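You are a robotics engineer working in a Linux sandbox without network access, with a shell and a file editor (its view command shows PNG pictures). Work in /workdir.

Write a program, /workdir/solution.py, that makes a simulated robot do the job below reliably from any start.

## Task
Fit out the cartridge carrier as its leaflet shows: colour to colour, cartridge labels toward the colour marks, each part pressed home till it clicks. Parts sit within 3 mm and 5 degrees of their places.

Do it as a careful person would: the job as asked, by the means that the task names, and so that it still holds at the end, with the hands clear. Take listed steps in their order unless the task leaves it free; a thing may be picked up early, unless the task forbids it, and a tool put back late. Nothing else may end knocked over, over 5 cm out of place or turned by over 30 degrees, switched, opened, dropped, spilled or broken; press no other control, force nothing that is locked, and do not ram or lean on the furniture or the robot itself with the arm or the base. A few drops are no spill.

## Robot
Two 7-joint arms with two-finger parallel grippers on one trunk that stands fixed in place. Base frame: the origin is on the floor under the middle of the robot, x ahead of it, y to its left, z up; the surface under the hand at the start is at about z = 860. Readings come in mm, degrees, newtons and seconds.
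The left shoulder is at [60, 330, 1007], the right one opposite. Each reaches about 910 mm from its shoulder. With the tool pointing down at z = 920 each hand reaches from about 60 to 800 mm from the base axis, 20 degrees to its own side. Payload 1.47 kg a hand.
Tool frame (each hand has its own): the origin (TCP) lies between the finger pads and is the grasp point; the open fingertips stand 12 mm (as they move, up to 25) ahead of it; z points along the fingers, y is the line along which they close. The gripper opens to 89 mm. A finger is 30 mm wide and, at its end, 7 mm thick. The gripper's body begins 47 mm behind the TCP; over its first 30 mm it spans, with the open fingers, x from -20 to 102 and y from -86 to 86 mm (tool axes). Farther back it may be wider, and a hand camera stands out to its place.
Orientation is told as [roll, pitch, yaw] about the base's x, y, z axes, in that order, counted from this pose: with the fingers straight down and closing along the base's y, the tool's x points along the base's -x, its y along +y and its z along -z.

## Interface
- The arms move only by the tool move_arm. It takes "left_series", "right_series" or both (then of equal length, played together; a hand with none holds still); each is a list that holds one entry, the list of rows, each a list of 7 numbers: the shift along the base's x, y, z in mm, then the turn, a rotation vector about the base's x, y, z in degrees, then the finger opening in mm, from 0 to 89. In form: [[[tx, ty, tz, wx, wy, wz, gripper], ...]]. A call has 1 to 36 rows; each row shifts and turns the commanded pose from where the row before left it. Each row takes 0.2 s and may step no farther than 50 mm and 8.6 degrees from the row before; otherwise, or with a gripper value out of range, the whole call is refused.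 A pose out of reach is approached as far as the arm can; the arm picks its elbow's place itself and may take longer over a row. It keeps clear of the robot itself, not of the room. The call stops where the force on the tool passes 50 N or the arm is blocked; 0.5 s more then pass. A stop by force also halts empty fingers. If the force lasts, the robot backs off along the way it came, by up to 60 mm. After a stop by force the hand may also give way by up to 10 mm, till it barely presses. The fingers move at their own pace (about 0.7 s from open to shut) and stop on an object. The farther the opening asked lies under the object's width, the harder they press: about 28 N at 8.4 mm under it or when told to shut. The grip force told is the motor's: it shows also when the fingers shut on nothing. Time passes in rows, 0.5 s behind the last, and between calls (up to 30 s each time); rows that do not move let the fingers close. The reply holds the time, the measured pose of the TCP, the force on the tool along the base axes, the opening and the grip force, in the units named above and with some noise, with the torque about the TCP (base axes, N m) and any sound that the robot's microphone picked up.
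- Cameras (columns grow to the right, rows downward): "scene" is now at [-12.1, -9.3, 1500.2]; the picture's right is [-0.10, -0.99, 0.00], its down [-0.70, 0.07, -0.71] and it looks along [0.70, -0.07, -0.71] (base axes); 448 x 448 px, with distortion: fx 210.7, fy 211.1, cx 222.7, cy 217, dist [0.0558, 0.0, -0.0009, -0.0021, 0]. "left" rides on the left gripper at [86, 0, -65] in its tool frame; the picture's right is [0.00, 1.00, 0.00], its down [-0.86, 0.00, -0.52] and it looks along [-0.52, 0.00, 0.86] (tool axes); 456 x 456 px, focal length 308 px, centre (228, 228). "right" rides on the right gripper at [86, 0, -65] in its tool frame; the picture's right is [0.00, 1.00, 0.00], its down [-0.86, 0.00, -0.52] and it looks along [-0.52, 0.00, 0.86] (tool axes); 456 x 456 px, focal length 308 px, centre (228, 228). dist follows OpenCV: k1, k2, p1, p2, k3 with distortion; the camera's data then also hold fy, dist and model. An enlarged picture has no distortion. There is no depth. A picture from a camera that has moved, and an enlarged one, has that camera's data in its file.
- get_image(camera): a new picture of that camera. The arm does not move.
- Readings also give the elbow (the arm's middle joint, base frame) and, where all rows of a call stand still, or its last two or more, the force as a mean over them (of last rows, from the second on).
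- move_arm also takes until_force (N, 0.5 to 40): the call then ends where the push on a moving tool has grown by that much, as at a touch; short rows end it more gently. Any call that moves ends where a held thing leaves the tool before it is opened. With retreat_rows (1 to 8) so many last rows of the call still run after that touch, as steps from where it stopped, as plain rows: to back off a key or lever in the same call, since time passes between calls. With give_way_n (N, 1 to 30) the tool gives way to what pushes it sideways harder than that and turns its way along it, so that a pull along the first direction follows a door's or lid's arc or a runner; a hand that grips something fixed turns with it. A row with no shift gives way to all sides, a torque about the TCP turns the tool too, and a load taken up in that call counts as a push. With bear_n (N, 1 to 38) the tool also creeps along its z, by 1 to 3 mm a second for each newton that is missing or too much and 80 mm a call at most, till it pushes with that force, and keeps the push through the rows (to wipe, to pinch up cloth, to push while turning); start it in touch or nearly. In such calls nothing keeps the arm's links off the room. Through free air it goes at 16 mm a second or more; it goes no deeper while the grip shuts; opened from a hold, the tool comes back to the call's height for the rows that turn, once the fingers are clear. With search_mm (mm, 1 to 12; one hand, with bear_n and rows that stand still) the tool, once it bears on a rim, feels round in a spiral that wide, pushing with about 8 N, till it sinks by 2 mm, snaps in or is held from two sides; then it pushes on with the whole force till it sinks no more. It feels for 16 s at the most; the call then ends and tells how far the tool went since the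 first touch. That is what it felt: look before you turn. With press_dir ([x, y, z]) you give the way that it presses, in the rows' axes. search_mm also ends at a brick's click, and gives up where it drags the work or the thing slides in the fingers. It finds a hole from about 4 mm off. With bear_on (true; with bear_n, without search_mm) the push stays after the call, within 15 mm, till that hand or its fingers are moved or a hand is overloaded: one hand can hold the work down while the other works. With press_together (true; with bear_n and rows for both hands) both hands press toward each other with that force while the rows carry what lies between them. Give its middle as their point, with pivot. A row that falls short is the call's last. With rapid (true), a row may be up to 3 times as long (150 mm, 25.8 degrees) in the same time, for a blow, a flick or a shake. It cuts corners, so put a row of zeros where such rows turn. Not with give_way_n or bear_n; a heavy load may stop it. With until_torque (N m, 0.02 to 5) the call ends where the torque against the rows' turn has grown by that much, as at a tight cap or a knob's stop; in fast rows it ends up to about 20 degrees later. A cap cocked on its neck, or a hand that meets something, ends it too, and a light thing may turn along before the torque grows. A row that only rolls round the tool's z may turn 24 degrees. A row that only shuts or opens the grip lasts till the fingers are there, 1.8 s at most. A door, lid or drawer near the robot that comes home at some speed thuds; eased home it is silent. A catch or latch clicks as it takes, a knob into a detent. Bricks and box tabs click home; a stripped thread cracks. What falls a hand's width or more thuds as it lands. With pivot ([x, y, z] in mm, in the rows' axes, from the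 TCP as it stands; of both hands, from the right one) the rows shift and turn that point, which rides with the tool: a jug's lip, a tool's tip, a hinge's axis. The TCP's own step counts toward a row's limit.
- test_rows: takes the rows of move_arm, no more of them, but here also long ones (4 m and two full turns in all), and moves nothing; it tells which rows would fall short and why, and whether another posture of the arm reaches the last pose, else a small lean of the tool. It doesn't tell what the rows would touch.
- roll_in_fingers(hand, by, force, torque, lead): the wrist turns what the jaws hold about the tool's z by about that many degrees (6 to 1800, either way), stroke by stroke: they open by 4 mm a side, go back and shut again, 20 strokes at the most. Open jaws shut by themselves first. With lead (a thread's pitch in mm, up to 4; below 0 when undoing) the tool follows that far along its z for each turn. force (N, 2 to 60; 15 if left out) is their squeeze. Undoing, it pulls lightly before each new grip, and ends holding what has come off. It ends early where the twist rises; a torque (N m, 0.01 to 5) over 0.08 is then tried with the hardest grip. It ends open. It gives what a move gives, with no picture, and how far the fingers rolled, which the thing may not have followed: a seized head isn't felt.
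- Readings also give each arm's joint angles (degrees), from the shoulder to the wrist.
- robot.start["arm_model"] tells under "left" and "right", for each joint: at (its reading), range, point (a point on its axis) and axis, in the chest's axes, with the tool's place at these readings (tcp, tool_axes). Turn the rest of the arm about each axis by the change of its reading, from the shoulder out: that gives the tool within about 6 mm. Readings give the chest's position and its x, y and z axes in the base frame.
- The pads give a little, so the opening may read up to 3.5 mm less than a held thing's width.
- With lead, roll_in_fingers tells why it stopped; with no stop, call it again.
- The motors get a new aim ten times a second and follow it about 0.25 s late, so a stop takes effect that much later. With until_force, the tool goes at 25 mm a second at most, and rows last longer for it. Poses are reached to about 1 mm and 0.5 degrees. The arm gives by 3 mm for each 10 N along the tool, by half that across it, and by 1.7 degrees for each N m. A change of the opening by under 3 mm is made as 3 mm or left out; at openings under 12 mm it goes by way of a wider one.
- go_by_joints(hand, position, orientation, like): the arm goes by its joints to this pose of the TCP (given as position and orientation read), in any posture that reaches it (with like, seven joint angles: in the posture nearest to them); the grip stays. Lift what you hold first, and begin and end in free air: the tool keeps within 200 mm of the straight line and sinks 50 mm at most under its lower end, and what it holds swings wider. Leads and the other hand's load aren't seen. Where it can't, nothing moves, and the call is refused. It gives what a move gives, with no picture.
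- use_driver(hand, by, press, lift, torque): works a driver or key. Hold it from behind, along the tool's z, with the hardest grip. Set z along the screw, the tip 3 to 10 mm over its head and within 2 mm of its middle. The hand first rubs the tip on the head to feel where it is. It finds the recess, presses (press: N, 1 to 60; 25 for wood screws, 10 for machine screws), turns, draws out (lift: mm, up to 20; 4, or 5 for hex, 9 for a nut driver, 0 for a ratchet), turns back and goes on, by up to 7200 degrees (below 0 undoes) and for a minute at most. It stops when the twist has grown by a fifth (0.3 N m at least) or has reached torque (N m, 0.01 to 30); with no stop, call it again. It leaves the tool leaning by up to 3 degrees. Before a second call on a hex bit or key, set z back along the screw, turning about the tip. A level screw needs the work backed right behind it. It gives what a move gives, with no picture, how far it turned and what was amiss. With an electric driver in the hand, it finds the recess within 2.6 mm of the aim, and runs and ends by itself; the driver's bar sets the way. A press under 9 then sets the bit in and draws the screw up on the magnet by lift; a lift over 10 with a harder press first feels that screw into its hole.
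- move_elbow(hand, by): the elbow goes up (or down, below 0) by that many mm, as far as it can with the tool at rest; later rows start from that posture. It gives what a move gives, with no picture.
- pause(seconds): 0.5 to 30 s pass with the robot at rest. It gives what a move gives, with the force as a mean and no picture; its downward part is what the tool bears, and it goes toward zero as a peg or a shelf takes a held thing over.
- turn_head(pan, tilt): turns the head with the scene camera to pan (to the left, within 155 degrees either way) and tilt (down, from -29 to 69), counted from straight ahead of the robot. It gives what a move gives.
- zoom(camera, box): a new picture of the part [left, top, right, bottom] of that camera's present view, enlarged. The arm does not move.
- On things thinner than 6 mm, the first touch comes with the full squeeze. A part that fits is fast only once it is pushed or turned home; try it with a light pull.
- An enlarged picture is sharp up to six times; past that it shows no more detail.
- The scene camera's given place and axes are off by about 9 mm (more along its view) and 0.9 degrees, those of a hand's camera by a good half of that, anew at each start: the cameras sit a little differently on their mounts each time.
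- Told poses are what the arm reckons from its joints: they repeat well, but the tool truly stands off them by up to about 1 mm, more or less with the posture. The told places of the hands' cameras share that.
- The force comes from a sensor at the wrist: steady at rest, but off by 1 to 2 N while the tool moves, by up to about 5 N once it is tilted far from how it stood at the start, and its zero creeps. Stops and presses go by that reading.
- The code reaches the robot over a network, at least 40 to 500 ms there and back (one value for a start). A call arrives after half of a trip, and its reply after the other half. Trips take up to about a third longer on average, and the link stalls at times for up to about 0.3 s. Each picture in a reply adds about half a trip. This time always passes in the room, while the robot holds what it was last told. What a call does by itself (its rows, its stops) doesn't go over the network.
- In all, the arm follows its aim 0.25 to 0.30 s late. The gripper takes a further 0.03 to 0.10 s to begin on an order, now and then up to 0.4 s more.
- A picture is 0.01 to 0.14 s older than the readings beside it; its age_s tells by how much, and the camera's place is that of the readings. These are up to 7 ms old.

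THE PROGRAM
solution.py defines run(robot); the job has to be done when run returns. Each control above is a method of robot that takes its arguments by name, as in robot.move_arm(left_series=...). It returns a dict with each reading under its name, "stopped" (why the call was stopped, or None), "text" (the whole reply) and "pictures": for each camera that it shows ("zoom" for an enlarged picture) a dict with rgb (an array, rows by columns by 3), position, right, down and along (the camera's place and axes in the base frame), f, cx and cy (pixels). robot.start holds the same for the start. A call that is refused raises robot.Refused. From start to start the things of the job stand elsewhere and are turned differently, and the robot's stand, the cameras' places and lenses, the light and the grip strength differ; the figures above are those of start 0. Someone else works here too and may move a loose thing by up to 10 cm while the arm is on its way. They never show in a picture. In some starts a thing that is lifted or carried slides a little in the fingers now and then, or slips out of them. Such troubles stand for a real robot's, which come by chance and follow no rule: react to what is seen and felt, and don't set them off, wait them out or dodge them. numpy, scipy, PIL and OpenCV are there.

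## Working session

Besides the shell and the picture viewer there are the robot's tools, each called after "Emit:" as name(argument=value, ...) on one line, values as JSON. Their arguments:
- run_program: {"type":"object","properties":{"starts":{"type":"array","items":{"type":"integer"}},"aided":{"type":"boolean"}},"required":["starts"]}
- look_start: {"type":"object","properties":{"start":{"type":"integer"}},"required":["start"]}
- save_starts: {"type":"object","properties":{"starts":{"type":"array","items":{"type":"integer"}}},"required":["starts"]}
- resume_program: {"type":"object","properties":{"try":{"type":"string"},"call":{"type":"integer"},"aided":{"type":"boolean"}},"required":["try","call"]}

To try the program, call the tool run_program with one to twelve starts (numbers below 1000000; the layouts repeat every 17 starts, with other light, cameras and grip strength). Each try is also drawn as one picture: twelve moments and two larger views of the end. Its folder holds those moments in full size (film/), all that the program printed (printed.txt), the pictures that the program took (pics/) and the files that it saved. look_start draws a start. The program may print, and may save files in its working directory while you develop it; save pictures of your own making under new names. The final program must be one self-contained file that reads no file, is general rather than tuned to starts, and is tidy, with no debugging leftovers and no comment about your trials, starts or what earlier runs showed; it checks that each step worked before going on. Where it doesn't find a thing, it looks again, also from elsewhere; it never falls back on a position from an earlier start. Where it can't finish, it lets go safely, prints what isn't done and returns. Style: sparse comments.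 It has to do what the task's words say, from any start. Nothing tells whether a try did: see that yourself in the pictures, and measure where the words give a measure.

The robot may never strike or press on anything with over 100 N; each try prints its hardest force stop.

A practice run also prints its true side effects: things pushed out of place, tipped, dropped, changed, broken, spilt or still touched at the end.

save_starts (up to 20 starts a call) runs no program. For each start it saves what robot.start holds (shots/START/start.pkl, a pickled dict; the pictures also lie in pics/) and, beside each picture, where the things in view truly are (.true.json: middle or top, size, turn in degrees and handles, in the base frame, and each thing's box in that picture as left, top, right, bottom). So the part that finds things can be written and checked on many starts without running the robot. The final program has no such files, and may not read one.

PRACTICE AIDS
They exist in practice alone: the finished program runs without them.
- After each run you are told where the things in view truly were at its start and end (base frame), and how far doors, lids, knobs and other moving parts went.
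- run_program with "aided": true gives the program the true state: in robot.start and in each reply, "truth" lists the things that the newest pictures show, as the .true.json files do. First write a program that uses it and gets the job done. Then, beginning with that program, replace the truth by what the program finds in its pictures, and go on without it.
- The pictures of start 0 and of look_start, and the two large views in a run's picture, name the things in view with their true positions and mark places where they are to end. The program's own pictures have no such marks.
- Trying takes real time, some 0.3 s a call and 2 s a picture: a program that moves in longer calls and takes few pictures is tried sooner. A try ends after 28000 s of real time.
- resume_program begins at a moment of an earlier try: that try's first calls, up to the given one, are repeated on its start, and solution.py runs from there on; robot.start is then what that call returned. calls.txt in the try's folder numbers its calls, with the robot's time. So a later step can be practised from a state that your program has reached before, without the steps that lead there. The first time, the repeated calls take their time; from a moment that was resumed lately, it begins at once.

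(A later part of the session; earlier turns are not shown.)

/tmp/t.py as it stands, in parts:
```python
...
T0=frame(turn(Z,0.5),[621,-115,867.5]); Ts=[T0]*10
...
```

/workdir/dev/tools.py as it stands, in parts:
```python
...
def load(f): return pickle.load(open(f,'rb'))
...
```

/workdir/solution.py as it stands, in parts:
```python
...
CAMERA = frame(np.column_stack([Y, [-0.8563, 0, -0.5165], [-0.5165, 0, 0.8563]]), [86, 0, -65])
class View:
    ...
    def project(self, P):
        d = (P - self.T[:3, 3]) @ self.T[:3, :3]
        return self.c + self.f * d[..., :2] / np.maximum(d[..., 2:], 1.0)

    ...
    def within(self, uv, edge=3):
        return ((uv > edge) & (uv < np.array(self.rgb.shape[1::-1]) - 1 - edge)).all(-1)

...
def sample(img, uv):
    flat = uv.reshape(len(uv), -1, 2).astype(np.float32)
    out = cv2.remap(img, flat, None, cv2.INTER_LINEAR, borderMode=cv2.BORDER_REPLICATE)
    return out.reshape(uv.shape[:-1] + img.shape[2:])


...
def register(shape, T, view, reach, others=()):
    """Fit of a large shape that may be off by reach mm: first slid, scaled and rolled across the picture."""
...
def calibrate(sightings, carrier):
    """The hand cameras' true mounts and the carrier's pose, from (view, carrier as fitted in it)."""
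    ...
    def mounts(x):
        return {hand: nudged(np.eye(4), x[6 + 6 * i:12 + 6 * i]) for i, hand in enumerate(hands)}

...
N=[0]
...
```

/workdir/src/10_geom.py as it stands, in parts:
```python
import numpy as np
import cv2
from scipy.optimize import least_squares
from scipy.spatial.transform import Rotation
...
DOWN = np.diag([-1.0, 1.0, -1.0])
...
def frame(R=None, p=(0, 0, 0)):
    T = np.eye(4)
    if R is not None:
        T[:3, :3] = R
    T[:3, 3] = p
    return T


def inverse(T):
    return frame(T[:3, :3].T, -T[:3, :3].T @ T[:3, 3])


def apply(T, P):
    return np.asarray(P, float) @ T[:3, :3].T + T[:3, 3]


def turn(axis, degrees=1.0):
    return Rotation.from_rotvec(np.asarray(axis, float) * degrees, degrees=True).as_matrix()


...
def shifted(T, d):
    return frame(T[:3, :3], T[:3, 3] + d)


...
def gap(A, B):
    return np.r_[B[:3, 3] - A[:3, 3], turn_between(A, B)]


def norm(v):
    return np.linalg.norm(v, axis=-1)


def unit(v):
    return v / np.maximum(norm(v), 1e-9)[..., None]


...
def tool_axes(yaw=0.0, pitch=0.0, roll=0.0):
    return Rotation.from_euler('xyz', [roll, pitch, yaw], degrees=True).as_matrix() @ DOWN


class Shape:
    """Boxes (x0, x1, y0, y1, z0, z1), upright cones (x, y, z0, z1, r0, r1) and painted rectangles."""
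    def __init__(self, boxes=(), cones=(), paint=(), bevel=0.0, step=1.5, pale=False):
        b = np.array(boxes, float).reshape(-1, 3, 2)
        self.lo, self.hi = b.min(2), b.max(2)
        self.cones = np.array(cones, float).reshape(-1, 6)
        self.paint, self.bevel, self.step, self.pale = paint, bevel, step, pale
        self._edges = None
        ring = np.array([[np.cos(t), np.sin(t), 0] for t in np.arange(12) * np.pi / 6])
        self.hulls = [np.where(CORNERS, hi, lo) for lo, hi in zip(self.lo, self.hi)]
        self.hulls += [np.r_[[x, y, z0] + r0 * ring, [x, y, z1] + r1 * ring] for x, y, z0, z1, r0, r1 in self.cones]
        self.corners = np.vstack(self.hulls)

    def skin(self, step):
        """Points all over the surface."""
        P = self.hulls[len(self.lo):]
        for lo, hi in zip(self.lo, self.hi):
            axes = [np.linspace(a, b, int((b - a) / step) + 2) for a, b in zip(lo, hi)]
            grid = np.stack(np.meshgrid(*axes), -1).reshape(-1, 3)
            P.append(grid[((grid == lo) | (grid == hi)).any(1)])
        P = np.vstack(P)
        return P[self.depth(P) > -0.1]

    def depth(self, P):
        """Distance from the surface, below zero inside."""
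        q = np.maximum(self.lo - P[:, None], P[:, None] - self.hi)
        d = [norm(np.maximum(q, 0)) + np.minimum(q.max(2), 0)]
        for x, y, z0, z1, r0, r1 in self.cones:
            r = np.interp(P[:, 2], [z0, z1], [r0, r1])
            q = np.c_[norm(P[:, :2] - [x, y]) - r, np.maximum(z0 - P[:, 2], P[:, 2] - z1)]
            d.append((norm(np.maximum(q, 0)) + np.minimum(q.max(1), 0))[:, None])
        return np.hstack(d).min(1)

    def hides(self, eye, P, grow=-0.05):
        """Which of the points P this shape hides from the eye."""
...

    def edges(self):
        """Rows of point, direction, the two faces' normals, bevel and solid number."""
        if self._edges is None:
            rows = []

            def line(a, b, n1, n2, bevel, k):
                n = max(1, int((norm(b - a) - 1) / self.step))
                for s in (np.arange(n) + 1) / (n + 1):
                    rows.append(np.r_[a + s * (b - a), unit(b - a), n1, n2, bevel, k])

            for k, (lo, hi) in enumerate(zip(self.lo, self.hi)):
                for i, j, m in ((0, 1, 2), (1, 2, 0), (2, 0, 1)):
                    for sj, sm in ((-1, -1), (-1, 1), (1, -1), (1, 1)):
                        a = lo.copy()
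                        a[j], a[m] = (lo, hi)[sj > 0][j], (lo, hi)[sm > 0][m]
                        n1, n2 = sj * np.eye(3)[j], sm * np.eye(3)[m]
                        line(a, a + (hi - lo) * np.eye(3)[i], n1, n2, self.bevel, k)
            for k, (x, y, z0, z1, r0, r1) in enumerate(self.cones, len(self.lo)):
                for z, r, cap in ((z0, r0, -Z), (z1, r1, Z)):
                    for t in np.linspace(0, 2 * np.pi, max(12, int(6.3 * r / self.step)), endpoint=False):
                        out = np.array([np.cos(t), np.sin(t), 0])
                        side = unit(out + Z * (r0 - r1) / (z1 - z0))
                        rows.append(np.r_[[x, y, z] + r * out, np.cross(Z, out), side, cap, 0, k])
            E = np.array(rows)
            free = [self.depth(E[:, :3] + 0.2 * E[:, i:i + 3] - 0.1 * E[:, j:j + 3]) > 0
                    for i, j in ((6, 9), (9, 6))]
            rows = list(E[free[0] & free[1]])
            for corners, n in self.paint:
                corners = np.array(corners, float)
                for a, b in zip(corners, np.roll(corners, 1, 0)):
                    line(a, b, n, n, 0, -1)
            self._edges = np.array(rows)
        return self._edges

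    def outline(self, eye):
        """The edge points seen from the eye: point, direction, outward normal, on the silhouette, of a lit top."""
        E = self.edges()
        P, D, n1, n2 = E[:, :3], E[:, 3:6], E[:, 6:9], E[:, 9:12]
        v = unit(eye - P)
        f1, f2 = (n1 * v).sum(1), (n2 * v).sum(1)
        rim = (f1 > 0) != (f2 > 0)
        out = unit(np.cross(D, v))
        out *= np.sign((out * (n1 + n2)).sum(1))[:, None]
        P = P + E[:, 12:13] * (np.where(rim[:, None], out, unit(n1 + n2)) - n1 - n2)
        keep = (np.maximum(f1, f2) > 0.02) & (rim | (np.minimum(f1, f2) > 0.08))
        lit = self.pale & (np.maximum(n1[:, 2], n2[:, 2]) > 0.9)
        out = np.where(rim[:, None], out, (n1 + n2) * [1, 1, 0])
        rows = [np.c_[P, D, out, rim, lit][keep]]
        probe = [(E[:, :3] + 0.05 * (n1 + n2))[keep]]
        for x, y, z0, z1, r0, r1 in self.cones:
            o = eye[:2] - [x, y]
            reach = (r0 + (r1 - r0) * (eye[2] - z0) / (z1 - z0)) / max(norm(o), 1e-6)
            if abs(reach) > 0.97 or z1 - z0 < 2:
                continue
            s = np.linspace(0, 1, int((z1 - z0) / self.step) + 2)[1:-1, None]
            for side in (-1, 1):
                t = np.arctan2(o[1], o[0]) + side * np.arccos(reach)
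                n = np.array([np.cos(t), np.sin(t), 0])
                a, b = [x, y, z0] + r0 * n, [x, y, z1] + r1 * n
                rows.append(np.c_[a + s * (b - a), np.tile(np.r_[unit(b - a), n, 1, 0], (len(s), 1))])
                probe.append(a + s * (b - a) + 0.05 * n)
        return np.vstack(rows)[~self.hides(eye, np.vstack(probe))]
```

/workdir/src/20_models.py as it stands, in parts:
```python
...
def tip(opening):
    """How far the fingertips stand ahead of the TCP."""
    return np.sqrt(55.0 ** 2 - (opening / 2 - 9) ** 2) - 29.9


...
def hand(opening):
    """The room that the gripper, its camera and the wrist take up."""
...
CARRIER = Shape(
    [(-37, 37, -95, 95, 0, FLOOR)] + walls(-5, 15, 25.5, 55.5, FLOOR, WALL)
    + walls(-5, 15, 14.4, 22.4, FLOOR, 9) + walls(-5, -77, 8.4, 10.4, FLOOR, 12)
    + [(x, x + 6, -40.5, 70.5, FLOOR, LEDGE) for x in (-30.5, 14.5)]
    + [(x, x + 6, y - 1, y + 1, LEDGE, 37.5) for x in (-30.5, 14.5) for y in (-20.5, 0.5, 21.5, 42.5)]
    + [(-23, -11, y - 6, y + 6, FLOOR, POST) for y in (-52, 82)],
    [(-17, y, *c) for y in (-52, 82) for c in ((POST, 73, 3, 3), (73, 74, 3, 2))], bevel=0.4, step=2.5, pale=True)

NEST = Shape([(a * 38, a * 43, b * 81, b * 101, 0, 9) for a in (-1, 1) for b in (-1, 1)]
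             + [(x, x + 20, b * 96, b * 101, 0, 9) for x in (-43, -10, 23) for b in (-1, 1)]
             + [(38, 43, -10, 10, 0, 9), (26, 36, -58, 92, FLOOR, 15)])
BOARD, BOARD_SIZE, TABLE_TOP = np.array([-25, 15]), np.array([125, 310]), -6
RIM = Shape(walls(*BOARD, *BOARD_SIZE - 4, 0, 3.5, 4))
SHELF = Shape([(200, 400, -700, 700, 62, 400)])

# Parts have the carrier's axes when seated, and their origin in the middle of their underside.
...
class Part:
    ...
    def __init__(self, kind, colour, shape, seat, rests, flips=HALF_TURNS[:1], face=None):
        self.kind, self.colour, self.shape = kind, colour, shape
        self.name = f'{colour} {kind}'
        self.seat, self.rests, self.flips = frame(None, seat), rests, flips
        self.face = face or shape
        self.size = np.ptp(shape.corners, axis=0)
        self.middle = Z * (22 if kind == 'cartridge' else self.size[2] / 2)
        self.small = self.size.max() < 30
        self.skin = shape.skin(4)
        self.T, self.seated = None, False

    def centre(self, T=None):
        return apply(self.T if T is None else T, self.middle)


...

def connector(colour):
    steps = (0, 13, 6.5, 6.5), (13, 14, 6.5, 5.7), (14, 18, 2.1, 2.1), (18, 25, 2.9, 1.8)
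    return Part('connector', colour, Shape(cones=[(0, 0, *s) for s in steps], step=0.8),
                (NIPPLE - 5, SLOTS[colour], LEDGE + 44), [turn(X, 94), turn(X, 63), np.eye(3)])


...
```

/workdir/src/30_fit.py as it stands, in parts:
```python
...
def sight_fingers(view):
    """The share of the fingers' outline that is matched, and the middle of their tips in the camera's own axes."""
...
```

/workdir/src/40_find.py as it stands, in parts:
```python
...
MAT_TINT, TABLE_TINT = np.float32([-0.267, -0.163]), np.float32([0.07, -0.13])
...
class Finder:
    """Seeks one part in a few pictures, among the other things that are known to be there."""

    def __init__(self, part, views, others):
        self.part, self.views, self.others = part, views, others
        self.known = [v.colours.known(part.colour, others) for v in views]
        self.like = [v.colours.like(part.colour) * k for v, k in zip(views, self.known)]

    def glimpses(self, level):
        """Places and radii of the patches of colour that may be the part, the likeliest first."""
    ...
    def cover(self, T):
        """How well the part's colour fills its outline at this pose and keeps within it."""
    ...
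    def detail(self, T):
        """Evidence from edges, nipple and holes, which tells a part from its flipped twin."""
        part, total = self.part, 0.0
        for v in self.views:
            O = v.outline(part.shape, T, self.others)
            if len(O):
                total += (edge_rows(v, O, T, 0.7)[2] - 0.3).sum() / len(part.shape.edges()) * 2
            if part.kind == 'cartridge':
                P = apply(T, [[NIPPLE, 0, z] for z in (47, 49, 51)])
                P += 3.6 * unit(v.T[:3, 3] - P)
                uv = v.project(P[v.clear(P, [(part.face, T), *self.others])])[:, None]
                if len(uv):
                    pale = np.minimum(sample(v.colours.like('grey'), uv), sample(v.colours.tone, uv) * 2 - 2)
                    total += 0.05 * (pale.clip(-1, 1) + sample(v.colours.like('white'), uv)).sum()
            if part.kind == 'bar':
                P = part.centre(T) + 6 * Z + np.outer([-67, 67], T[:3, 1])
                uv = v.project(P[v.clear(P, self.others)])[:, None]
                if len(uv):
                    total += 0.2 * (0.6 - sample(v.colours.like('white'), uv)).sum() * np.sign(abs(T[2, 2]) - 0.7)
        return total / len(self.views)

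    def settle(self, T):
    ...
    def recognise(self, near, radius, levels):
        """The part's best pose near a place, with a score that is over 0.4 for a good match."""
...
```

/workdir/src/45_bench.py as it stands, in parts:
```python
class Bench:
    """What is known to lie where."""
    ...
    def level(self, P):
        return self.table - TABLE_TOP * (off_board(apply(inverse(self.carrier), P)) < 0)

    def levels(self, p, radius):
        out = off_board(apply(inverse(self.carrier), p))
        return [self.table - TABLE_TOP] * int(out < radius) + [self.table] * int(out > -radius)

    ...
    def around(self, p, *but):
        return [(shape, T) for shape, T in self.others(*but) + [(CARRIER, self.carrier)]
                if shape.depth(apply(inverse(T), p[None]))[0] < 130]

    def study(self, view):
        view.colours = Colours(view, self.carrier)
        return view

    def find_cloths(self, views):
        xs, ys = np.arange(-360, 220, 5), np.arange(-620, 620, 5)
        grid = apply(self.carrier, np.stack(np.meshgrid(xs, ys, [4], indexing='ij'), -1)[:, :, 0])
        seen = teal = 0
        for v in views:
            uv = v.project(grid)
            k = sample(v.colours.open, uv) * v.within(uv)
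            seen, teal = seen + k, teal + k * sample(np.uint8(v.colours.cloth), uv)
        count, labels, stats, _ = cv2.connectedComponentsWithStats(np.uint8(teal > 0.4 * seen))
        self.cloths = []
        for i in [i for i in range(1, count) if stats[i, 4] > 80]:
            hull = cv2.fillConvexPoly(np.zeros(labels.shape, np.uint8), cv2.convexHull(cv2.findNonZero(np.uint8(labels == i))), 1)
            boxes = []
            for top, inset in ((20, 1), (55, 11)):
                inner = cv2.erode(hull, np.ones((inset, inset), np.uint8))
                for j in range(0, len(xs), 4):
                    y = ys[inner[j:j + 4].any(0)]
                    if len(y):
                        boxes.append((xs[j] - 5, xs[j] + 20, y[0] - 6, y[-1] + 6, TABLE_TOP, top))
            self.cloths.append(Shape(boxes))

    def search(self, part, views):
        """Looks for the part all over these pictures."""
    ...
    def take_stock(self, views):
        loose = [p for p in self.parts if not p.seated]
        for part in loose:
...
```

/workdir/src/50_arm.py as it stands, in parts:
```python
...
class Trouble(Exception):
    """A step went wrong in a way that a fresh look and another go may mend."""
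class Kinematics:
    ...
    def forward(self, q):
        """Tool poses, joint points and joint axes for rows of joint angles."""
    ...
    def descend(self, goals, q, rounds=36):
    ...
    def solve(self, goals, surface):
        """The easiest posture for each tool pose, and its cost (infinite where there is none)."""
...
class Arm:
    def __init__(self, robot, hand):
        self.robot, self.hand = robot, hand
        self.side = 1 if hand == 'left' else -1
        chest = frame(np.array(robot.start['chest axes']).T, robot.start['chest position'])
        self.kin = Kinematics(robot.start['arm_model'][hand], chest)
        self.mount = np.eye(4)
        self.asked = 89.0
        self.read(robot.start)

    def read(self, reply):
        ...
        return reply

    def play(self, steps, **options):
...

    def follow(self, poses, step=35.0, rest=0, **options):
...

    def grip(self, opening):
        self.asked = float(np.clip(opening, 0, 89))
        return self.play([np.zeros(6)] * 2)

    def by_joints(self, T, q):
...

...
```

```bash
cd /workdir && python3 - <<'E'
s=open('src/10_geom.py').read()
s=s.replace('''    def skin(self, step):
        """Points all over the surface."""
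        P = self.hulls[len(self.lo):]
''','''    @cached_property
    def skin(self):
        """Points all over the surface."""
        P, step = self.hulls[len(self.lo):], 3 * max(self.step, 1.2)
''')
s=s.replace('''    def edges(self):
        """Rows of point, direction, the two faces' normals, bevel and solid number."""
        if self._edges is None:
''','''    @cached_property
    def edges(self):
        """Rows of point, direction, the two faces' normals and bevel."""
''')
a=s.index("            rows = []\n\n            def line"); b=s.index("            self._edges = np.array(rows)")
body=''.join(l[4:] if l.strip() else l for l in s[a:b].splitlines(True))
body=body.replace(", bevel, k):",", bevel):").replace("n1, n2, bevel, k]","n1, n2, bevel]").replace("for k, (lo, hi) in enumerate(zip(self.lo, self.hi)):","for lo, hi in zip(self.lo, self.hi):").replace("self.bevel, k)","self.bevel)").replace("for k, (x, y, z0, z1, r0, r1) in enumerate(self.cones, len(self.lo)):","for x, y, z0, z1, r0, r1 in self.cones:").replace("cap, 0, k]","cap, 0]").replace("n, n, 0, -1)","n, n, 0)")
s=s[:a]+body+"        return np.array(rows)\n"+s[s.index("        return self._edges\n")+len("        return self._edges\n"):]
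s=s.replace("        self._edges = None\n","").replace("self.edges()","self.edges")
s=s.replace("import numpy as np\nimport cv2\n","from functools import cached_property\n\nimport cv2\nimport numpy as np\n")
open('src/10_geom.py','w').write(s)
s=open('src/40_find.py').read(); s=s.replace("shape.edges()","shape.edges"); open('src/40_find.py','w').write(s)
s=open('src/20_models.py').read(); s=s.replace("        self.skin = shape.skin(4)\n","")
s=s.replace("bevel=0.4, step=2.5, pale=True)","bevel=0.4, step=2.0, pale=True)")
s=s.replace("SHELF = Shape([(200, 400, -700, 700, 62, 400)])","SHELF = Shape([(200, 400, -700, 700, 62, 400)])\nSHELF_EDGE = np.linspace([200, -700, 62], [200, 700, 62], 200)")
open('src/20_models.py','w').write(s)
s=open('src/45_bench.py').read(); s=s.replace("self.cloths.append(Shape(boxes))","self.cloths.append(Shape(boxes, step=4))"); open('src/45_bench.py','w').write(s)
E
cat > src/60_plan.py <<'E'


# ---------------------------------------------------------------- planning

# How each kind of part is held to be fitted: the camera's side, the width, and where the fingertips' middle lies.
FITTING = {'head': (X, 44, (0, 0, 9)), 'sensor': (-Y, 16, (0, 0, 11.5)), 'cartridge': (-Y, 50, (0, -7, 26)),
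           'connector': (-Y, 13, (0, -3, 3)), 'bar': (-Y, 14, (0, 6.5, 7))}
LOWEST_TOOL = 24


class Room:
    """Points on everything that a hand has to keep off."""

    def __init__(self, bench, *but):
        self.bench = bench
        fixed = np.vstack([CARRIER.skin[CARRIER.skin[:, 2] > 2], NEST.skin, RIM.skin, SHELF_EDGE])
        self.points = np.vstack([apply(bench.carrier, fixed)] + [apply(T, s.skin) for s, T in bench.others(*but)])

    def clearance(self, shape, T, most=12.0):
        corners = apply(T, shape.corners)
        near = ((self.points > corners.min(0) - most) & (self.points < corners.max(0) + most)).all(1)
        P = apply(inverse(T), self.points[near])
        for lo, hi in zip(shape.lo, shape.hi):
            most = min(most, np.maximum(lo - P, P - hi).max(1).min(initial=most))
        return min(most, SHELF.depth(apply(inverse(self.bench.carrier), corners)).min())

    def height(self, shape, T):
        corners = apply(T, shape.corners)
        return (corners[:, 2] - self.bench.level(corners)).min()


def way_in(T):
    """Poses that lead to T: along the fingers, then straight down."""
    return [shifted(T, 25 * Z - 50 * T[:3, 2]), shifted(T, 25 * Z), T]


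def route(start, end, spin):
    """Poses on a straight line, whose turn about the vertical comes nearest to spin degrees."""
    (lean0, yaw0), (lean1, yaw1) = lean_and_yaw(start), lean_and_yaw(end)
    yaw1 += 360 * np.round((spin - yaw1 + yaw0) / 360)
    n = int(max(norm(gap(start, end)[:3]) / 30, (abs(yaw1 - yaw0) + norm(lean1 - lean0)) / 7.5)) + 2
    return [frame(turn(lean) @ tool_axes(yaw), p) for lean, yaw, p in
            zip(np.linspace(lean0, lean1, n), np.linspace(yaw0, yaw1, n), np.linspace(start[:3, 3], end[:3, 3], n))]


def lean_and_yaw(T):
    lean = unit(np.cross(-Z, T[:3, 2])) * np.degrees(np.arccos(np.clip(-T[2, 2], -1, 1)))
    R = turn(-lean) @ T[:3, :3] @ DOWN
    return lean, np.degrees(np.arctan2(R[1, 0], R[0, 0]))


class Grasp:
    """A tool pose on a part: to 'fit' it, to 'stand' it up or to 'shift' it elsewhere."""

    def __init__(self, aim, pose, T, width, cost=0.0):
        self.aim, self.T, self.width, self.cost = aim, T, width, cost
        self.held = inverse(T) @ pose
        self.opening = self.arm = self.q = None


def fitting_grasps(part):
    if part.T[2, 2] < 0.97:
        return
    camera, width, tips = FITTING[part.kind]
    hold = frame(np.column_stack([camera, np.cross(-Z, camera), -Z]), tips + tip(width) * Z)
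    for yaw in range(0, 360, {'cartridge': 360, 'connector': 30}.get(part.kind, 180)):
        pose = part.T @ frame(turn(Z, yaw))
        yield Grasp('fit', pose, pose @ hold, width)


def jaw_lines(part):
    R = part.T[:3, :3]
    if part.kind != 'connector':
        return [(s * R[:, i], width) for i, width in enumerate([*part.size[:2], 2 * part.middle[2]])
                for s in (1, -1) if abs(R[2, i]) < 0.3 and width < 60]
    if R[2, 2] > 0.9:
        return [(turn(Z, a) @ X, 13) for a in range(0, 360, 30)]
    return [(s * unit(np.cross(Z, R[:, 2])), 13) for s in (1, -1)]


def side_grasp(aim, part, bench, y, width, lean, offset, rise=0.0):
    """The grasp that closes along y, as deep as the ground allows, if the pads then hold enough of the part."""
    if part.kind == 'connector':
        core = apply(part.T, np.linspace(Z, 13 * Z, 13))
    else:
        core = apply(part.T, part.face.skin if part.kind != 'head' else part.shape.skin)
    side = unit(np.cross(Z, y))
    R = turn(y, -lean) @ np.column_stack([side, y, np.cross(side, y)])
    tips = core.mean(0) + offset * side
    corners = tips + np.array([(a, b * (width / 2 + 12), 0) for a in (-15, 15) for b in (-1, 1)]) @ R.T
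    drop = (corners[:, 2] - bench.level(corners)).min() - (0.6 if part.kind == 'connector' else 1.5)
    T = frame(R, tips - (min(drop, tips[2] - core[:, 2].max() + 20) - rise) * Z - tip(width) * R[:, 2])
    P = apply(inverse(T), core)
    share = ((np.abs(P[:, 0]) < 14) & (P[:, 2] < tip(width) - 1.5)).mean()
    if share > {'connector': 0.5, 'bar': 0.08}.get(part.kind, 0.13):
        yield Grasp(aim, part.T, T, width, abs(lean) / 30 * (aim == 'shift') + abs(offset) / 10 - 2 * share)


def standing_grasps(part, bench):
    """Grasps of a lying part with the camera toward its top, so that it stands once the tool lies low."""
    up = part.T[:3, 2]
    if up[2] > 0.9:
        return
    for y, width in jaw_lines(part):
        if up[2] < -0.9 or unit(np.cross(Z, y)) @ up > 0.7:
            rises = np.degrees(np.arcsin(up[2])) * (up[2] > -0.9)
            if part.kind == 'connector':
                options = [(np.clip(LOWEST_TOOL - rises, -10, most), offset, extra)
                           for most, offset, extra in ((10, 8.5, 0), (6, 8.5, 0.5), (10, 11, 0.5))]
            else:
                options = [(LOWEST_TOOL + more - rises, offset, abs(more) / 10)
                           for more in (1, -5, 10) for offset in ((4, 10) if part.kind == 'cartridge' else (3.5,))]
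            for lean, offset, extra in options:
                for grasp in side_grasp('stand', part, bench, y, width, lean, offset):
                    grasp.cost += extra
                    yield grasp


def shifting_grasps(part, bench):
    for y, width in jaw_lines(part):
        for lean in (0, 15, -15, 30, -30, 45, -45):
            for offset, rise in ((0, 0), (8, 0), (-8, 0), (14, 0), (-14, 0), (0, 7)):
                yield from side_grasp('shift', part, bench, y, width, lean, offset, rise)


def choose_grasp(grasps, part, arms, room):
    """The best of these grasps that an arm reaches without touching anything."""
    free = []
    nipple = apply(part.T, part.shape.skin[part.shape.skin[:, 2] > 45])
    for g in grasps:
        for spare in (14, 9, 6):
            g.opening = g.width + spare
            shape = hand(g.opening)
            margin = room.clearance(shape, g.T, 6)
            if margin > 1.2:
                break
        if margin > 1.2 and room.height(shape, g.T) > 0.2 \
                and hand(g.width).depth(apply(inverse(g.T), nipple)).min(initial=9) > 1 \
                and min(room.clearance(shape, T, 6) for T in [shifted(g.T, 10 * Z)] + way_in(g.T)[:2]) > 1.2:
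            g.cost += (6 - margin) / 3 + (14 - spare) / 4
            free.append(g)
    options = []
    for arm in arms if free else ():
        q, cost = arm.reach([g.T for g in free], room.bench.table)
        options += [(c + g.cost, g, arm, q) for c, g, q in zip(cost, free, q) if np.isfinite(c)]
    if options:
        _, grasp, arm, q = min(options, key=first)
        grasp.arm, grasp.q = arm, q
        return grasp


def choose_place(grasp, part, room):
    """A tool pose and posture for putting the held part down on the free table in front of the board."""
    bench, arm = room.bench, grasp.arm
    R = grasp.T[:3, :3]
    rest = R @ grasp.held[:3, :3]
    if grasp.aim == 'stand':
        up = rest[:, 2] if rest[2, 2] > -0.9 else unit(R[:, 0] * [1, 1, 0])
        steep = max(np.degrees(np.arcsin(-R[:, 2] @ up)), LOWEST_TOOL)
        R = turn(Y, steep - 90) @ DOWN
    else:
        i = np.abs(rest[2]).argmax()
        if part.kind != 'connector':
            R = turn(np.degrees(np.cross(rest[:, i] * np.sign(rest[2, i]), Z))) @ R
    spots = apply(bench.carrier, [(x, y, TABLE_TOP) for x in (-215, -255, -290) for y in range(-270, 200, 45)])
    room_for = np.array([norm((room.points - p)[:, :2]).min() for p in spots]) - part.size.max() / 2
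    spots, room_for = spots[np.argsort(-room_for)[:20]], np.sort(room_for)[::-1][:20]
    poses, costs = [], []
    for p, spare in zip(spots, room_for):
        for yaw in range(0, 360, 30):
            T = frame(turn(Z, yaw) @ R)
            pose = T @ grasp.held
            low = apply(pose, part.shape.corners)[:, 2].min()
            poses.append(shifted(T, p - np.r_[part.centre(pose)[:2], low]))
            costs.append(max(70 - spare, 0) / 15 + norm(p - grasp.T[:3, 3]) / 300 + max(p[1], 0) / 100)
    q, cost = arm.reach(poses, bench.table)
    shape = hand(grasp.width + 20)
    for i in np.argsort(cost + costs):
        if np.isfinite(cost[i]) and min(room.clearance(shape, T, 20) for T in way_in(poses[i])) > 15:
            return poses[i], q[i]
    raise Trouble('no room on the table')
E
cat > src/70_job.py <<'E'


# ---------------------------------------------------------------- the job

class Job:
    def __init__(self, robot):
        self.robot = robot
        self.left, self.right = self.arms = Arm(robot, 'left'), Arm(robot, 'right')
        self.bench = Bench(frame(None, [600, 0, self.right.surface - TABLE_TOP]))
        self.located = False
        self.working = None

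    # ---- moving

    def travel(self, arm, T, q, load=None):
        """Up, across and down to T, with the part and its pose in the hand as the load."""
        if self.working not in (None, arm):
            self.park(self.working)
        self.working = arm
        room = Room(self.bench, *(load or ())[:1])
        shapes = [(hand(arm.asked if load is None else arm.width), np.eye(4))]
        if load:
            shapes.append((Shape([np.c_[load[0].shape.corners.min(0), load[0].shape.corners.max(0)].ravel()]), load[1]))
        path = route(arm.T, T, arm.spin_to(q))
        lows = np.array([min(room.height(s, U @ H) for s, H in shapes) for U in path])
        for least in (62, 85, 110, 140):
            high = [shifted(U, max(least - low, 0) * Z) for U, low in zip(path, lows)]
            if all(room.clearance(s, U @ H) > 8 for U in high[::2] for s, H in shapes):
                break
        arm.go(high + [T], load)
        if not arm.at(T) or (load is None and np.abs(arm.q - q).max() > 0.7):
            arm.go([shifted(arm.T, max(135 - min(room.height(s, arm.T @ H) for s, H in shapes), 0) * Z)], load)
            arm.by_joints(shifted(T, max(135 - lows[-1], 0) * Z), q)
            arm.go([T], load)
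        if not arm.at(T):
            raise Trouble('the arm falls short')

    def park(self, arm):
        self.working = arm
        T = frame(tool_axes(180), [330, 420 * arm.side, self.bench.table + 260])
        self.travel(arm, T, arm.kin.solve(T[None], self.bench.table)[0][0])
        self.working = None

    def look(self, arm, p, far, zoom, yaw=None, unlike=(), part=None):
        """A picture of the place p, best from the side that yaw names and from another than the views unlike."""
        out = unit((p - arm.kin.point[0]) * [1, 1, 0])
        options = [(turn(np.cross(out, Z), lean) @ tool_axes(a), a, lean)
                   for lean in (0, 12, 25, 40) for a in range(0, 360, 30)]
        poses = np.array([frame(R, p - R @ apply(CAMERA, far * Z)) for R, _, _ in options])
        q, cost = arm.kin.solve(poses, self.bench.table)
        room, others = Room(self.bench), self.bench.around(p, part)
        ring = p + 8 * np.array([X, -X, Y, -Y])
        for i in np.flatnonzero(np.isfinite(cost)):
            eye = apply(poses[i], CAMERA[:3, 3])
            ray = unit(eye - p)
            steep = np.degrees(np.arccos(ray[2]))
            cost[i] += max(20 - steep, steep - 40, 0) / 3 + options[i][2] / 25
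            cost[i] += np.abs(q[i] - arm.q).sum() / 4 if yaw is None else abs((options[i][1] - yaw + 180) % 360 - 180) / 10
            cost[i] += sum(max(0.6 - norm(ray - unit(v.T[:3, 3] - p)), 0) * 20 for v in unlike)
            if part:
                cost[i] += 8 * sum(s.hides(apply(inverse(T), eye), apply(inverse(T), ring)).mean() for s, T in others)
        for i in np.argsort(cost):
            if np.isfinite(cost[i]) and room.clearance(hand(89), poses[i], 30) > 20:
                if arm.asked < 89:
                    arm.grip(89)
                self.travel(arm, poses[i], q[i])
                return arm.picture(zoom, p if zoom > 1.2 else None)
        raise Trouble('no view of the place')

    def nearer(self, p):
        return self.left if p[1] > 20 else self.right

    # ---- finding things

    def find_board(self):
        """The board's middle and turn, from the head's camera."""
        for pan, tilt in ((0, 45), (-25, 45), (25, 45), (0, 55)):
            self.robot.turn_head(pan=pan, tilt=tilt)
            view = View(self.robot.zoom(camera='scene', box=[64, 44, 384, 364])['pictures']['zoom'], None, np.eye(4), 0)
            tint = np.log(view.img[..., ::2] + 8) - np.log(view.img[..., 1:2] + 8)
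            xs, ys = np.arange(150, 1000, 4), np.arange(-700, 700, 4)
            uv = view.project(np.stack(np.meshgrid(xs, ys, [self.bench.carrier[2, 3]]), -1)[:, :, 0])
            off = sample(tint, uv) - MAT_TINT
            green = np.uint8((np.abs(off[..., 0] - 0.03) < 0.17) & (np.abs(off[..., 1] + 0.05) < 0.2) & view.within(uv))
            green = cv2.morphologyEx(green, cv2.MORPH_OPEN, np.ones((5, 5), np.uint8))
            for outline in cv2.findContours(green, cv2.RETR_EXTERNAL, cv2.CHAIN_APPROX_NONE)[0]:
                middle, size, yaw = cv2.minAreaRect(outline)
                if np.abs(4 * np.sort(size) - 2 * BOARD_SIZE + 10).max() < 45:
                    yaw = (yaw + 90 * (size[0] > size[1]) + 90) % 180 - 90
                    return np.r_[4 * np.array(middle) + [xs[0], ys[0]], self.bench.carrier[2, 3]], yaw
        raise Trouble('the board is not in sight')

    def set_up(self):
        """Finds the carrier, and with it and the fingers how the hand cameras really sit."""
        bench = self.bench
        for arm in self.arms:
            self.park(arm)
        middle, yaw = self.find_board()
        guesses = [frame(turn(Z, a), middle) @ frame(None, [*-BOARD, 0]) for a in (yaw, yaw + 180)]
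        bench.carrier = guesses[0]
        sightings, tips = [], []
        for arm in self.arms:
            for side, far in ((180, 280), (-90 * arm.side, 270), (0, 290)):
                view = self.look(arm, apply(bench.carrier, 25 * Z), far, 1.3 if guesses else 1.6, side)
                if side == 180:
                    arm.grip(36)
                    share, p = sight_fingers(arm.picture(1.7, apply(arm.T, 12 * Z)))
                    if share > 0.3:
                        tips.append((arm.hand, p))
                        arm.mount = frame(None, apply(inverse(CAMERA), 12 * Z) - p)
                        view.T = view.told @ arm.mount
                tries = [register(CARRIER, T, view, 30) for T in guesses] or [(bench.carrier, 0)]
                T, share = register(CARRIER, max(tries, key=lambda t: t[1])[0], view, 8)
                if share > 0.3:
                    sightings.append((view, T))
                    if guesses:
                        bench.carrier, guesses = frame(turn(Z, lean_and_yaw(T @ frame(DOWN))[1]), T[:3, 3]), []
            if sum(view.hand == arm.hand for view, _ in sightings) < 2:
                raise Trouble('the carrier is not in sight')
        mounts, bench.carrier = calibrate(sightings, bench.carrier, tips)
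        bench.table = bench.carrier[2, 3] + TABLE_TOP
        for arm in self.arms:
            arm.mount = mounts[arm.hand]

    def survey(self):
        views = []
        for arm in sorted(self.arms, key=lambda a: a is not self.working):
            for x, y, yaw in ((-10, 20, 180), (-10, 250, 180), (-50, 250, 0), (-50, 20, 0), (-230, 130, 0)):
                p = apply(self.bench.carrier, [x, 15 + y * arm.side, 0])
                views.append(self.bench.study(self.look(arm, p, 330, 1.1, yaw)))
        self.bench.find_cloths(views)
        self.bench.take_stock(views)

    def inspect(self, part, radius=20):
        """A close look from two sides at where the part should be; tells whether it is there."""
        bench, p, views = self.bench, part.centre(), []
        arm = self.working if self.working and abs(p[1]) < 90 and p[0] < 550 else self.nearer(p)
        while len(views) < 3:
            views.append(bench.study(self.look(arm, p, 205, 1.2 if part.kind == 'bar' else 2, None, views, part)))
            score, T = Finder(part, views, bench.around(p, part)).recognise(p, radius, bench.levels(p, 12))
            if score < 0.2:
                return False
            if len(views) > 1 and score > 0.4:
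                break
        part.T, part.views = T, views
        for other in bench.parts:
            if other is not part and not other.seated and other.T is not None and norm(other.centre() - p) < 65:
                score, T = Finder(other, views, bench.around(p, other)).settle(other.T)
                if score > 0.5:
                    other.T = T
        return True

    def locate(self, part):
        if part.T is not None:
            if self.inspect(part):
                return
            p = part.centre()
            views = []
            for _ in range(2):
                views.append(self.bench.study(self.look(self.nearer(p), p, 320, 1, None, views)))
            if self.bench.search(part, views) > 0.3 and self.inspect(part):
                return
        self.survey()
        if part.T is None or not self.inspect(part):
            raise Trouble('not found')

    # ---- handling

    def plan(self, part, room, aims=('fit', 'stand', 'shift')):
        for aim, grasps, arms in (('fit', fitting_grasps(part), [self.right]),
                                  ('stand', standing_grasps(part, self.bench), self.arms),
                                  ('shift', shifting_grasps(part, self.bench), self.arms)):
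            grasp = aim in aims and choose_grasp(grasps, part, arms, room)
            if grasp:
                return grasp

    def pick(self, part, grasp):
        arm, bench = grasp.arm, self.bench
        self.travel(arm, way_in(grasp.T)[0], grasp.q)
        p = part.centre()
        view = bench.study(arm.picture(1 if part.kind == 'bar' else 1.6, p))
        finder = Finder(part, [view], bench.around(p, part))
        T = fit(part.shape, part.T, [view], [2, 2, 0.3, 0.3, 0.3, 1], finder.others)[0]
        if finder.cover(T) + 0.5 * finder.detail(T) < 0.25 or norm(part.centre(T) - p) > 3:
            raise Trouble('it is not where it was')
        goal = shifted(grasp.T, (part.centre(T) - p) * [1, 1, 0])
        arm.grip(grasp.opening)
        arm.follow(way_in(goal)[1:2], until_force=8)
        arm.follow([shifted(goal, 4 * Z)], until_force=6)
        if norm(arm.T[:3, 3] - goal[:3, 3]) > 6:
            raise Trouble('something is in the way of the fingers')
        feel = part.kind == 'connector' and grasp.aim != 'fit' and part.T[2, 2] < 0.9
        if arm.follow([shifted(goal, -1.5 * feel * Z)], step=0.8, until_force=4)['stopped']:
            arm.follow([shifted(arm.T, 0.6 * Z)])
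        held = inverse(arm.T) @ goal @ grasp.held
        arm.grip(0)
        if not grasp.width - 5 < arm.width < grasp.width + 2:
            raise Trouble('the grip missed')
        grasp.held = shifted(held, [0, grasp.held[1, 3] - held[1, 3], 0])
        arm.go(way_in(arm.T)[1::-1], (part, grasp.held))

    def put_down(self, part, grasp, T, q):
        arm = grasp.arm
        self.travel(arm, way_in(T)[0], q, (part, grasp.held))
        arm.go([way_in(T)[1], shifted(T, 14 * Z)], (part, grasp.held))
        if not arm.follow([shifted(T, 4 * Z)], step=3, until_force=4)['stopped']:
            arm.follow([shifted(T, -5 * Z)], step=0.8, until_force=3)
        part.T = arm.T @ grasp.held
        arm.grip(grasp.width + 20)
        arm.follow(way_in(arm.T)[1::-1], step=15)

    def aim(self, part, grasp, height):
        """Brings the held part to this height over its seat, by pictures of both."""
        arm, bench = grasp.arm, self.bench
        p = apply(arm.T, part.centre(grasp.held))
        close = arm.picture(np.clip(100 / part.size.max(), 1, 4), p)
        T, share = fit(part.shape, arm.T @ grasp.held, [close], [3, 0.3, 3, 0.3, 5, 0.3], axes=arm.T,
                       reaches=(3, 3, 2, 2, 1.2, 0.8, 0.5, 0.5, 0.3, 0.3))
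        grasp.held = inverse(arm.T) @ T
        wide = arm.picture()
        seated = [(p.shape, bench.pose(p)) for p in bench.parts if p.seated]
        seen, share = fit(CARRIER, bench.carrier, [wide], [2, 2, 1, 0.1, 0.1, 1], seated + [(part.shape, T)])
        goal = seen @ part.seat @ inverse(grasp.held)
        arm.follow([shifted(goal, (arm.T - goal)[2, 3] * Z)])
        arm.follow([shifted(goal, height * Z)], until_force=6)
        return goal

    def insert(self, part, grasp):
        arm, bench = grasp.arm, self.bench
        high, low = {'head': (45, 14), 'sensor': (30, 14), 'cartridge': (58, 25), 'connector': (30, 13), 'bar': (30, 14)}[part.kind]
        T = shifted(bench.carrier @ part.seat @ inverse(grasp.held), high * Z)
        self.travel(arm, T, arm.kin.solve(T[None], bench.table)[0][0], (part, grasp.held))
        self.aim(part, grasp, low)
        goal = self.aim(part, grasp, low)
        self.press(part, grasp, goal)
        part.seated = True
        arm.grip(grasp.width + 4)
        arm.follow([shifted(arm.T, 45 * Z)], step=15)

    def press(self, part, grasp, goal):
        arm = grasp.arm
        arm.follow([shifted(goal, -3 * Z)], step=1.5, until_force=5)
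        for _ in range(8):
            reply = arm.play([np.r_[-1.0 * Z, 0, 0, 0]] + [np.zeros(6)] * 2)
            if 'click' in reply['text'] or arm.force[2] > 32:
                break

    def fit_part(self, part):
        for _ in range(6):
            self.locate(part)
            room = Room(self.bench, part)
            grasp = self.plan(part, room)
            if grasp is None:
                raise Trouble('no way to take it')
            place = None if grasp.aim == 'fit' else choose_place(grasp, part, room)
            self.pick(part, grasp)
            if grasp.aim == 'fit':
                return self.insert(part, grasp)
            self.put_down(part, grasp, *place)

    def run(self):
        self.set_up()
        self.survey()
        for part in self.bench.parts:
            self.fit_part(part)
        self.park(self.working)


def run(robot):
    Job(robot).run()
E
python3 - <<'E'
s=open('/workdir/src/50_arm.py').read()
s=s.replace('''        self.asked = 89.0
''','''        self.asked = 89.0
        self.surface = 860.0
''')
s=s.replace('''    def grip(self, opening):''','''    def go(self, poses, load=None):
        """A move through free air."""
        width = self.width
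        reply = self.follow(poses, step=30 if load else 45)
        if load and self.width < width - 4:
            load[0].T = self.T @ load[1]
            raise Trouble('it slipped out of the fingers')

    def at(self, T):
        miss = gap(self.T, T)
        return norm(miss[:3]) < 3 and norm(miss[3:]) < 2

    def reach(self, poses, surface):
        """Postures for the way in to each of these poses, and their costs."""
        q, cost = self.kin.solve(np.array(poses), surface)
        q, miss, _ = self.kin.descend(np.array([way_in(T)[0] for T in poses]), q, 12)
        return q, np.where((miss < 2) & (q[:, 3] > 0.5), cost, np.inf)

    def spin_to(self, q):
        """How far the tool turns about the vertical on the way to this posture."""
        yaws = np.unwrap([lean_and_yaw(T)[1] for T in self.kin.forward(np.linspace(self.q, q, 16))[0]], period=360)
        return yaws[-1] - yaws[0]

    def grip(self, opening):''')
open('/workdir/src/50_arm.py','w').write(s)
E
cat > dev/debug.py <<'E'


# ---- debug wrapper (dev only)
import pickle, time, traceback
np.set_printoptions(suppress=True, precision=1, linewidth=200)
LOG = open('log.txt', 'w'); N = [0]; T0 = time.time(); CALLS = [0]; SIM=[0]
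def log(*a): print('[%d %.0f]' % (CALLS[0], SIM[0]), *a, file=LOG, flush=True)
class Spy:
    def __init__(s, r): s.r = r; s.start = r.start; s.Refused = r.Refused
    def __getattr__(s, k):
        f = getattr(s.r, k)
        def g(**a):
            CALLS[0] += 1
            out = f(**a); SIM[0] = out.get('time', SIM[0])
            if k == 'move_arm' and (out['stopped'] or 'sound' in out['text'].lower() or 'short' in out['text'] or VERBOSE[0]):
                h = 'left' if 'left_series' in a else 'right'
                extra = [l for l in out['text'].splitlines() if not l.startswith(('left_', 'right_', 'chest', 'head', 'time'))]
                log('   move', h[0], {x: a[x] for x in a if 'series' not in x}, np.array(out[h + '_position']), 'F', np.array(out[h + '_ft_force']), 'w', out[h + '_width'], '|', ' '.join(extra)[:260])
            if k == 'go_by_joints': log('   by_joints', a['hand'], np.array(a['position']))
            return out
        return g
VERBOSE = [False]
def show(x):
    if isinstance(x, Part): return x.name
    if isinstance(x, Arm): return x.hand
    if isinstance(x, Grasp): return '<%s %s w%d o%s at %s lean %.0f yaw %.0f>' % (x.aim, x.arm and x.arm.hand, x.width, x.opening, x.T[:3, 3], norm(lean_and_yaw(x.T)[0]), lean_and_yaw(x.T)[1])
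    if isinstance(x, np.ndarray) and x.shape == (4, 4): return 'T%s z%s' % (x[:3, 3], np.round(x[:3, 2], 2).tolist())
    if isinstance(x, (tuple, list)): return '(' + ', '.join(show(v) for v in x[:6]) + ')'
    if isinstance(x, (float, np.floating)): return '%.2f' % x
    if isinstance(x, (Room, View)): return ''
    return str(x)
def trace(owner, name, pre=False, post=True, verbose=False):
    f = getattr(owner, name) if not isinstance(owner, dict) else owner[name]
    def g(*a, **k):
        b = a if isinstance(owner, dict) else a[1:]
        if pre: log(name, *[show(x) for x in b])
        old = VERBOSE[0]; VERBOSE[0] = verbose or old
        try: r = f(*a, **k)
        except Trouble as e:
            if not getattr(e, 'told', 0): log('TROUBLE in', name, e); e.told = 1
            raise
        finally: VERBOSE[0] = old
        if post: log(' ', name, *([] if pre else [show(x) for x in b if isinstance(x, Part)]), '->', show(r))
        return r
    if isinstance(owner, dict): owner[name] = g
    else: setattr(owner, name, g)
_picture = Arm.picture
def picture(self, *a, **k):
    v = _picture(self, *a, **k); N[0] += 1
    b = JOB[0].bench
    pickle.dump(dict(rgb=v.rgb, position=v.told[:3,3], right=v.told[:3,0], down=v.told[:3,1], along=v.told[:3,2], f=v.f, cx=v.c[0]+.5, cy=v.c[1]+.5, hand=self.hand, width=self.width, T=self.T, mount=self.mount, carrier=b.carrier, parts={p.name: (p.T, p.seated) for p in b.parts}), open('v%03d.pkl' % N[0], 'wb'))
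    log('   pic', N[0], self.hand[0]); return v
Arm.picture = picture
_fit = fit
def fit(shape, T, views, *a, **k):
    U, m = _fit(shape, T, views, *a, **k)
    if VERBOSE[0]: log('   fit', 'carrier' if shape is CARRIER else 'part', '%.2f' % m, np.round(gap(T, U), 2).tolist())
    return U, m
for n in ('find_board', 'inspect', 'plan'): trace(Job, n)
for n in ('survey', 'locate', 'pick', 'put_down', 'travel'): trace(Job, n, n != 'travel', False)
trace(Job, 'insert', True, False, True)
trace(Finder, 'recognise'); trace(Bench, 'search')
for n in ('register', 'sight_fingers', 'choose_place'): trace(globals(), n)
JOB = [None]
def run(robot):
    JOB[0] = job = Job(Spy(robot))
    try: job.run()
    except Exception: log(traceback.format_exc()); print(traceback.format_exc()[-600:])
    print('seated', sum(p.seated for p in job.bench.parts), 'calls', CALLS[0], 'sim', SIM[0], 'real %.0f' % (time.time() - T0))
E
cat > dev/build.sh <<'E'
#!/bin/bash
cd /workdir; if [ "$1" = final ]; then cat src/*.py > solution.py; else cat src/*.py dev/debug.py $1 > solution.py; fi; python3 -c "import ast;ast.parse(open('solution.py').read())"; wc -l solution.py
E
chmod +x dev/build.sh; dev/build.sh
python3 - <<'E'
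import numpy as np
from scipy.spatial.transform import Rotation as R
# sign check: lean>0 must move the hand's body toward tool x
y=np.array([0,1.,0]); side=np.cross([0,0,1.],y); M=np.column_stack([side,y,np.cross(side,y)]); print(M)
print(R.from_rotvec(y*-25,degrees=True).as_matrix()@M)
print(R.from_rotvec(y*(24-90),degrees=True).as_matrix()@np.diag([-1,1,-1.]))
E
```

```text
1396 solution.py
[[-1.  0.  0.]
 [ 0.  1.  0.]
 [ 0.  0. -1.]]
[[-0.90630779  0.          0.42261826]
 [ 0.          1.          0.        ]
 [-0.42261826  0.         -0.90630779]]
[[-0.40673664  0.          0.91354546]
 [ 0.          1.          0.        ]
 [-0.91354546  0.         -0.40673664]]
```

```bash
cd /workdir && sed -i 's/R = turn(Y, steep - 90) @ DOWN/R = turn(Y, 90 - steep) @ DOWN/' src/60_plan.py && dev/build.sh && wc -l src/*
```

```text
1396 solution.py
  180 src/10_geom.py
  108 src/20_models.py
  163 src/30_fit.py
  210 src/40_find.py
   74 src/45_bench.py
  141 src/50_arm.py
  181 src/60_plan.py
  270 src/70_job.py
 1327 total
```

Emit:
run_program(starts=[4])

```text
start 4: the program ran to its end; ended at 227 s after 100 calls; force stops 0; side effects: none; picture: runs/009_start4/film.png
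truly, at the start (base frame, mm): print head middle [452.0, -231.0, 874.0], turned 169.0 degrees; strip sensor middle [502.0, -135.0, 874.0], turned 72.0 degrees; black cartridge middle [525.0, 72.0, 879.0], turned 94.0 degrees; grey cartridge middle [469.0, 67.0, 875.0], turned 23.0 degrees; blue cartridge middle [468.0, 214.0, 875.0], turned -108.0 degrees; pink cartridge middle [690.0, 80.0, 872.0], turned 0.0 degrees; yellow cartridge middle [634.0, 168.0, 875.0], turned -1.0 degrees; black tube connector middle [499.0, -341.0, 872.0], turned -30.0 degrees; grey tube connector middle [687.0, -277.0, 866.0], turned -45.0 degrees; blue tube connector middle [446.0, -177.0, 872.0], turned -154.0 degrees; pink tube connector middle [545.0, -210.0, 872.0], turned -171.0 degrees; yellow tube connector middle [614.0, -228.0, 872.0], turned -44.0 degrees; clamp bar middle [468.0, -50.0, 872.0], turned -90.0 degrees; green job board middle [546.0, -50.0, 867.0], turned -90.0 degrees; carrier body middle [571.0, -65.0, 903.0], turned -90.0 degrees
truly, at the end (base frame, mm): print head middle [567.0, -50.0, 879.0], turned 90.0 degrees; strip sensor middle [498.0, -189.0, 874.0], turned 86.0 degrees; black cartridge middle [525.0, 72.0, 879.0], turned 90.0 degrees; grey cartridge middle [469.0, 67.0, 875.0], turned 22.0 degrees; blue cartridge middle [468.0, 214.0, 875.0], turned -102.0 degrees; pink cartridge middle [690.0, 80.0, 872.0], turned 0.0 degrees; yellow cartridge middle [634.0, 168.0, 875.0], turned 1.0 degrees; black tube connector middle [498.0, -342.0, 872.0], turned -94.0 degrees; grey tube connector middle [687.0, -277.0, 866.0], turned -45.0 degrees; blue tube connector middle [446.0, -178.0, 872.0], turned -90.0 degrees; pink tube connector middle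 [545.0, -211.0, 872.0], turned -107.0 degrees; yellow tube connector middle [613.0, -228.0, 872.0], turned -108.0 degrees; clamp bar middle [468.0, -50.0, 872.0], turned -90.0 degrees; green job board middle [546.0, -50.0, 867.0], turned -90.0 degrees; carrier body middle [572.0, -65.0, 903.0], turned -90.0 degrees; teal t-shirt middle [558.0, 380.0, 882.0], its own corners (two of the hem, then the upper outer ends) [[507.0, 357.0, 863.0], [562.0, 386.0, 862.0], [590.0, 318.0, 861.0], [514.0, 495.0, 861.0]], the middle of its top edge [603.0, 415.0, 862.0], 22% lying open
Traceback (most recent call last):
  File "solution.py", line 1394, in run
    try: job.run()
         ~~~~~~~^^
  File "solution.py", line 1322, in run
    self.fit_part(part)
    ~~~~~~~~~~~~~^^^^^^
  File "solution.py", line 1313, in fit_part
    self.pick(part, grasp)
    ~~~~~~~~~^^^^^^^^^^^^^
  File "solution.py", line 1365, in g
    try: r = f(*a, **k)
             ~^^^^^^^^^
  File "solution.py", line 1255, in pick
    raise Trouble('the grip missed')
<run_path>.Trouble: the grip missed

seated 1 calls 100 sim 227.4 real 144
```

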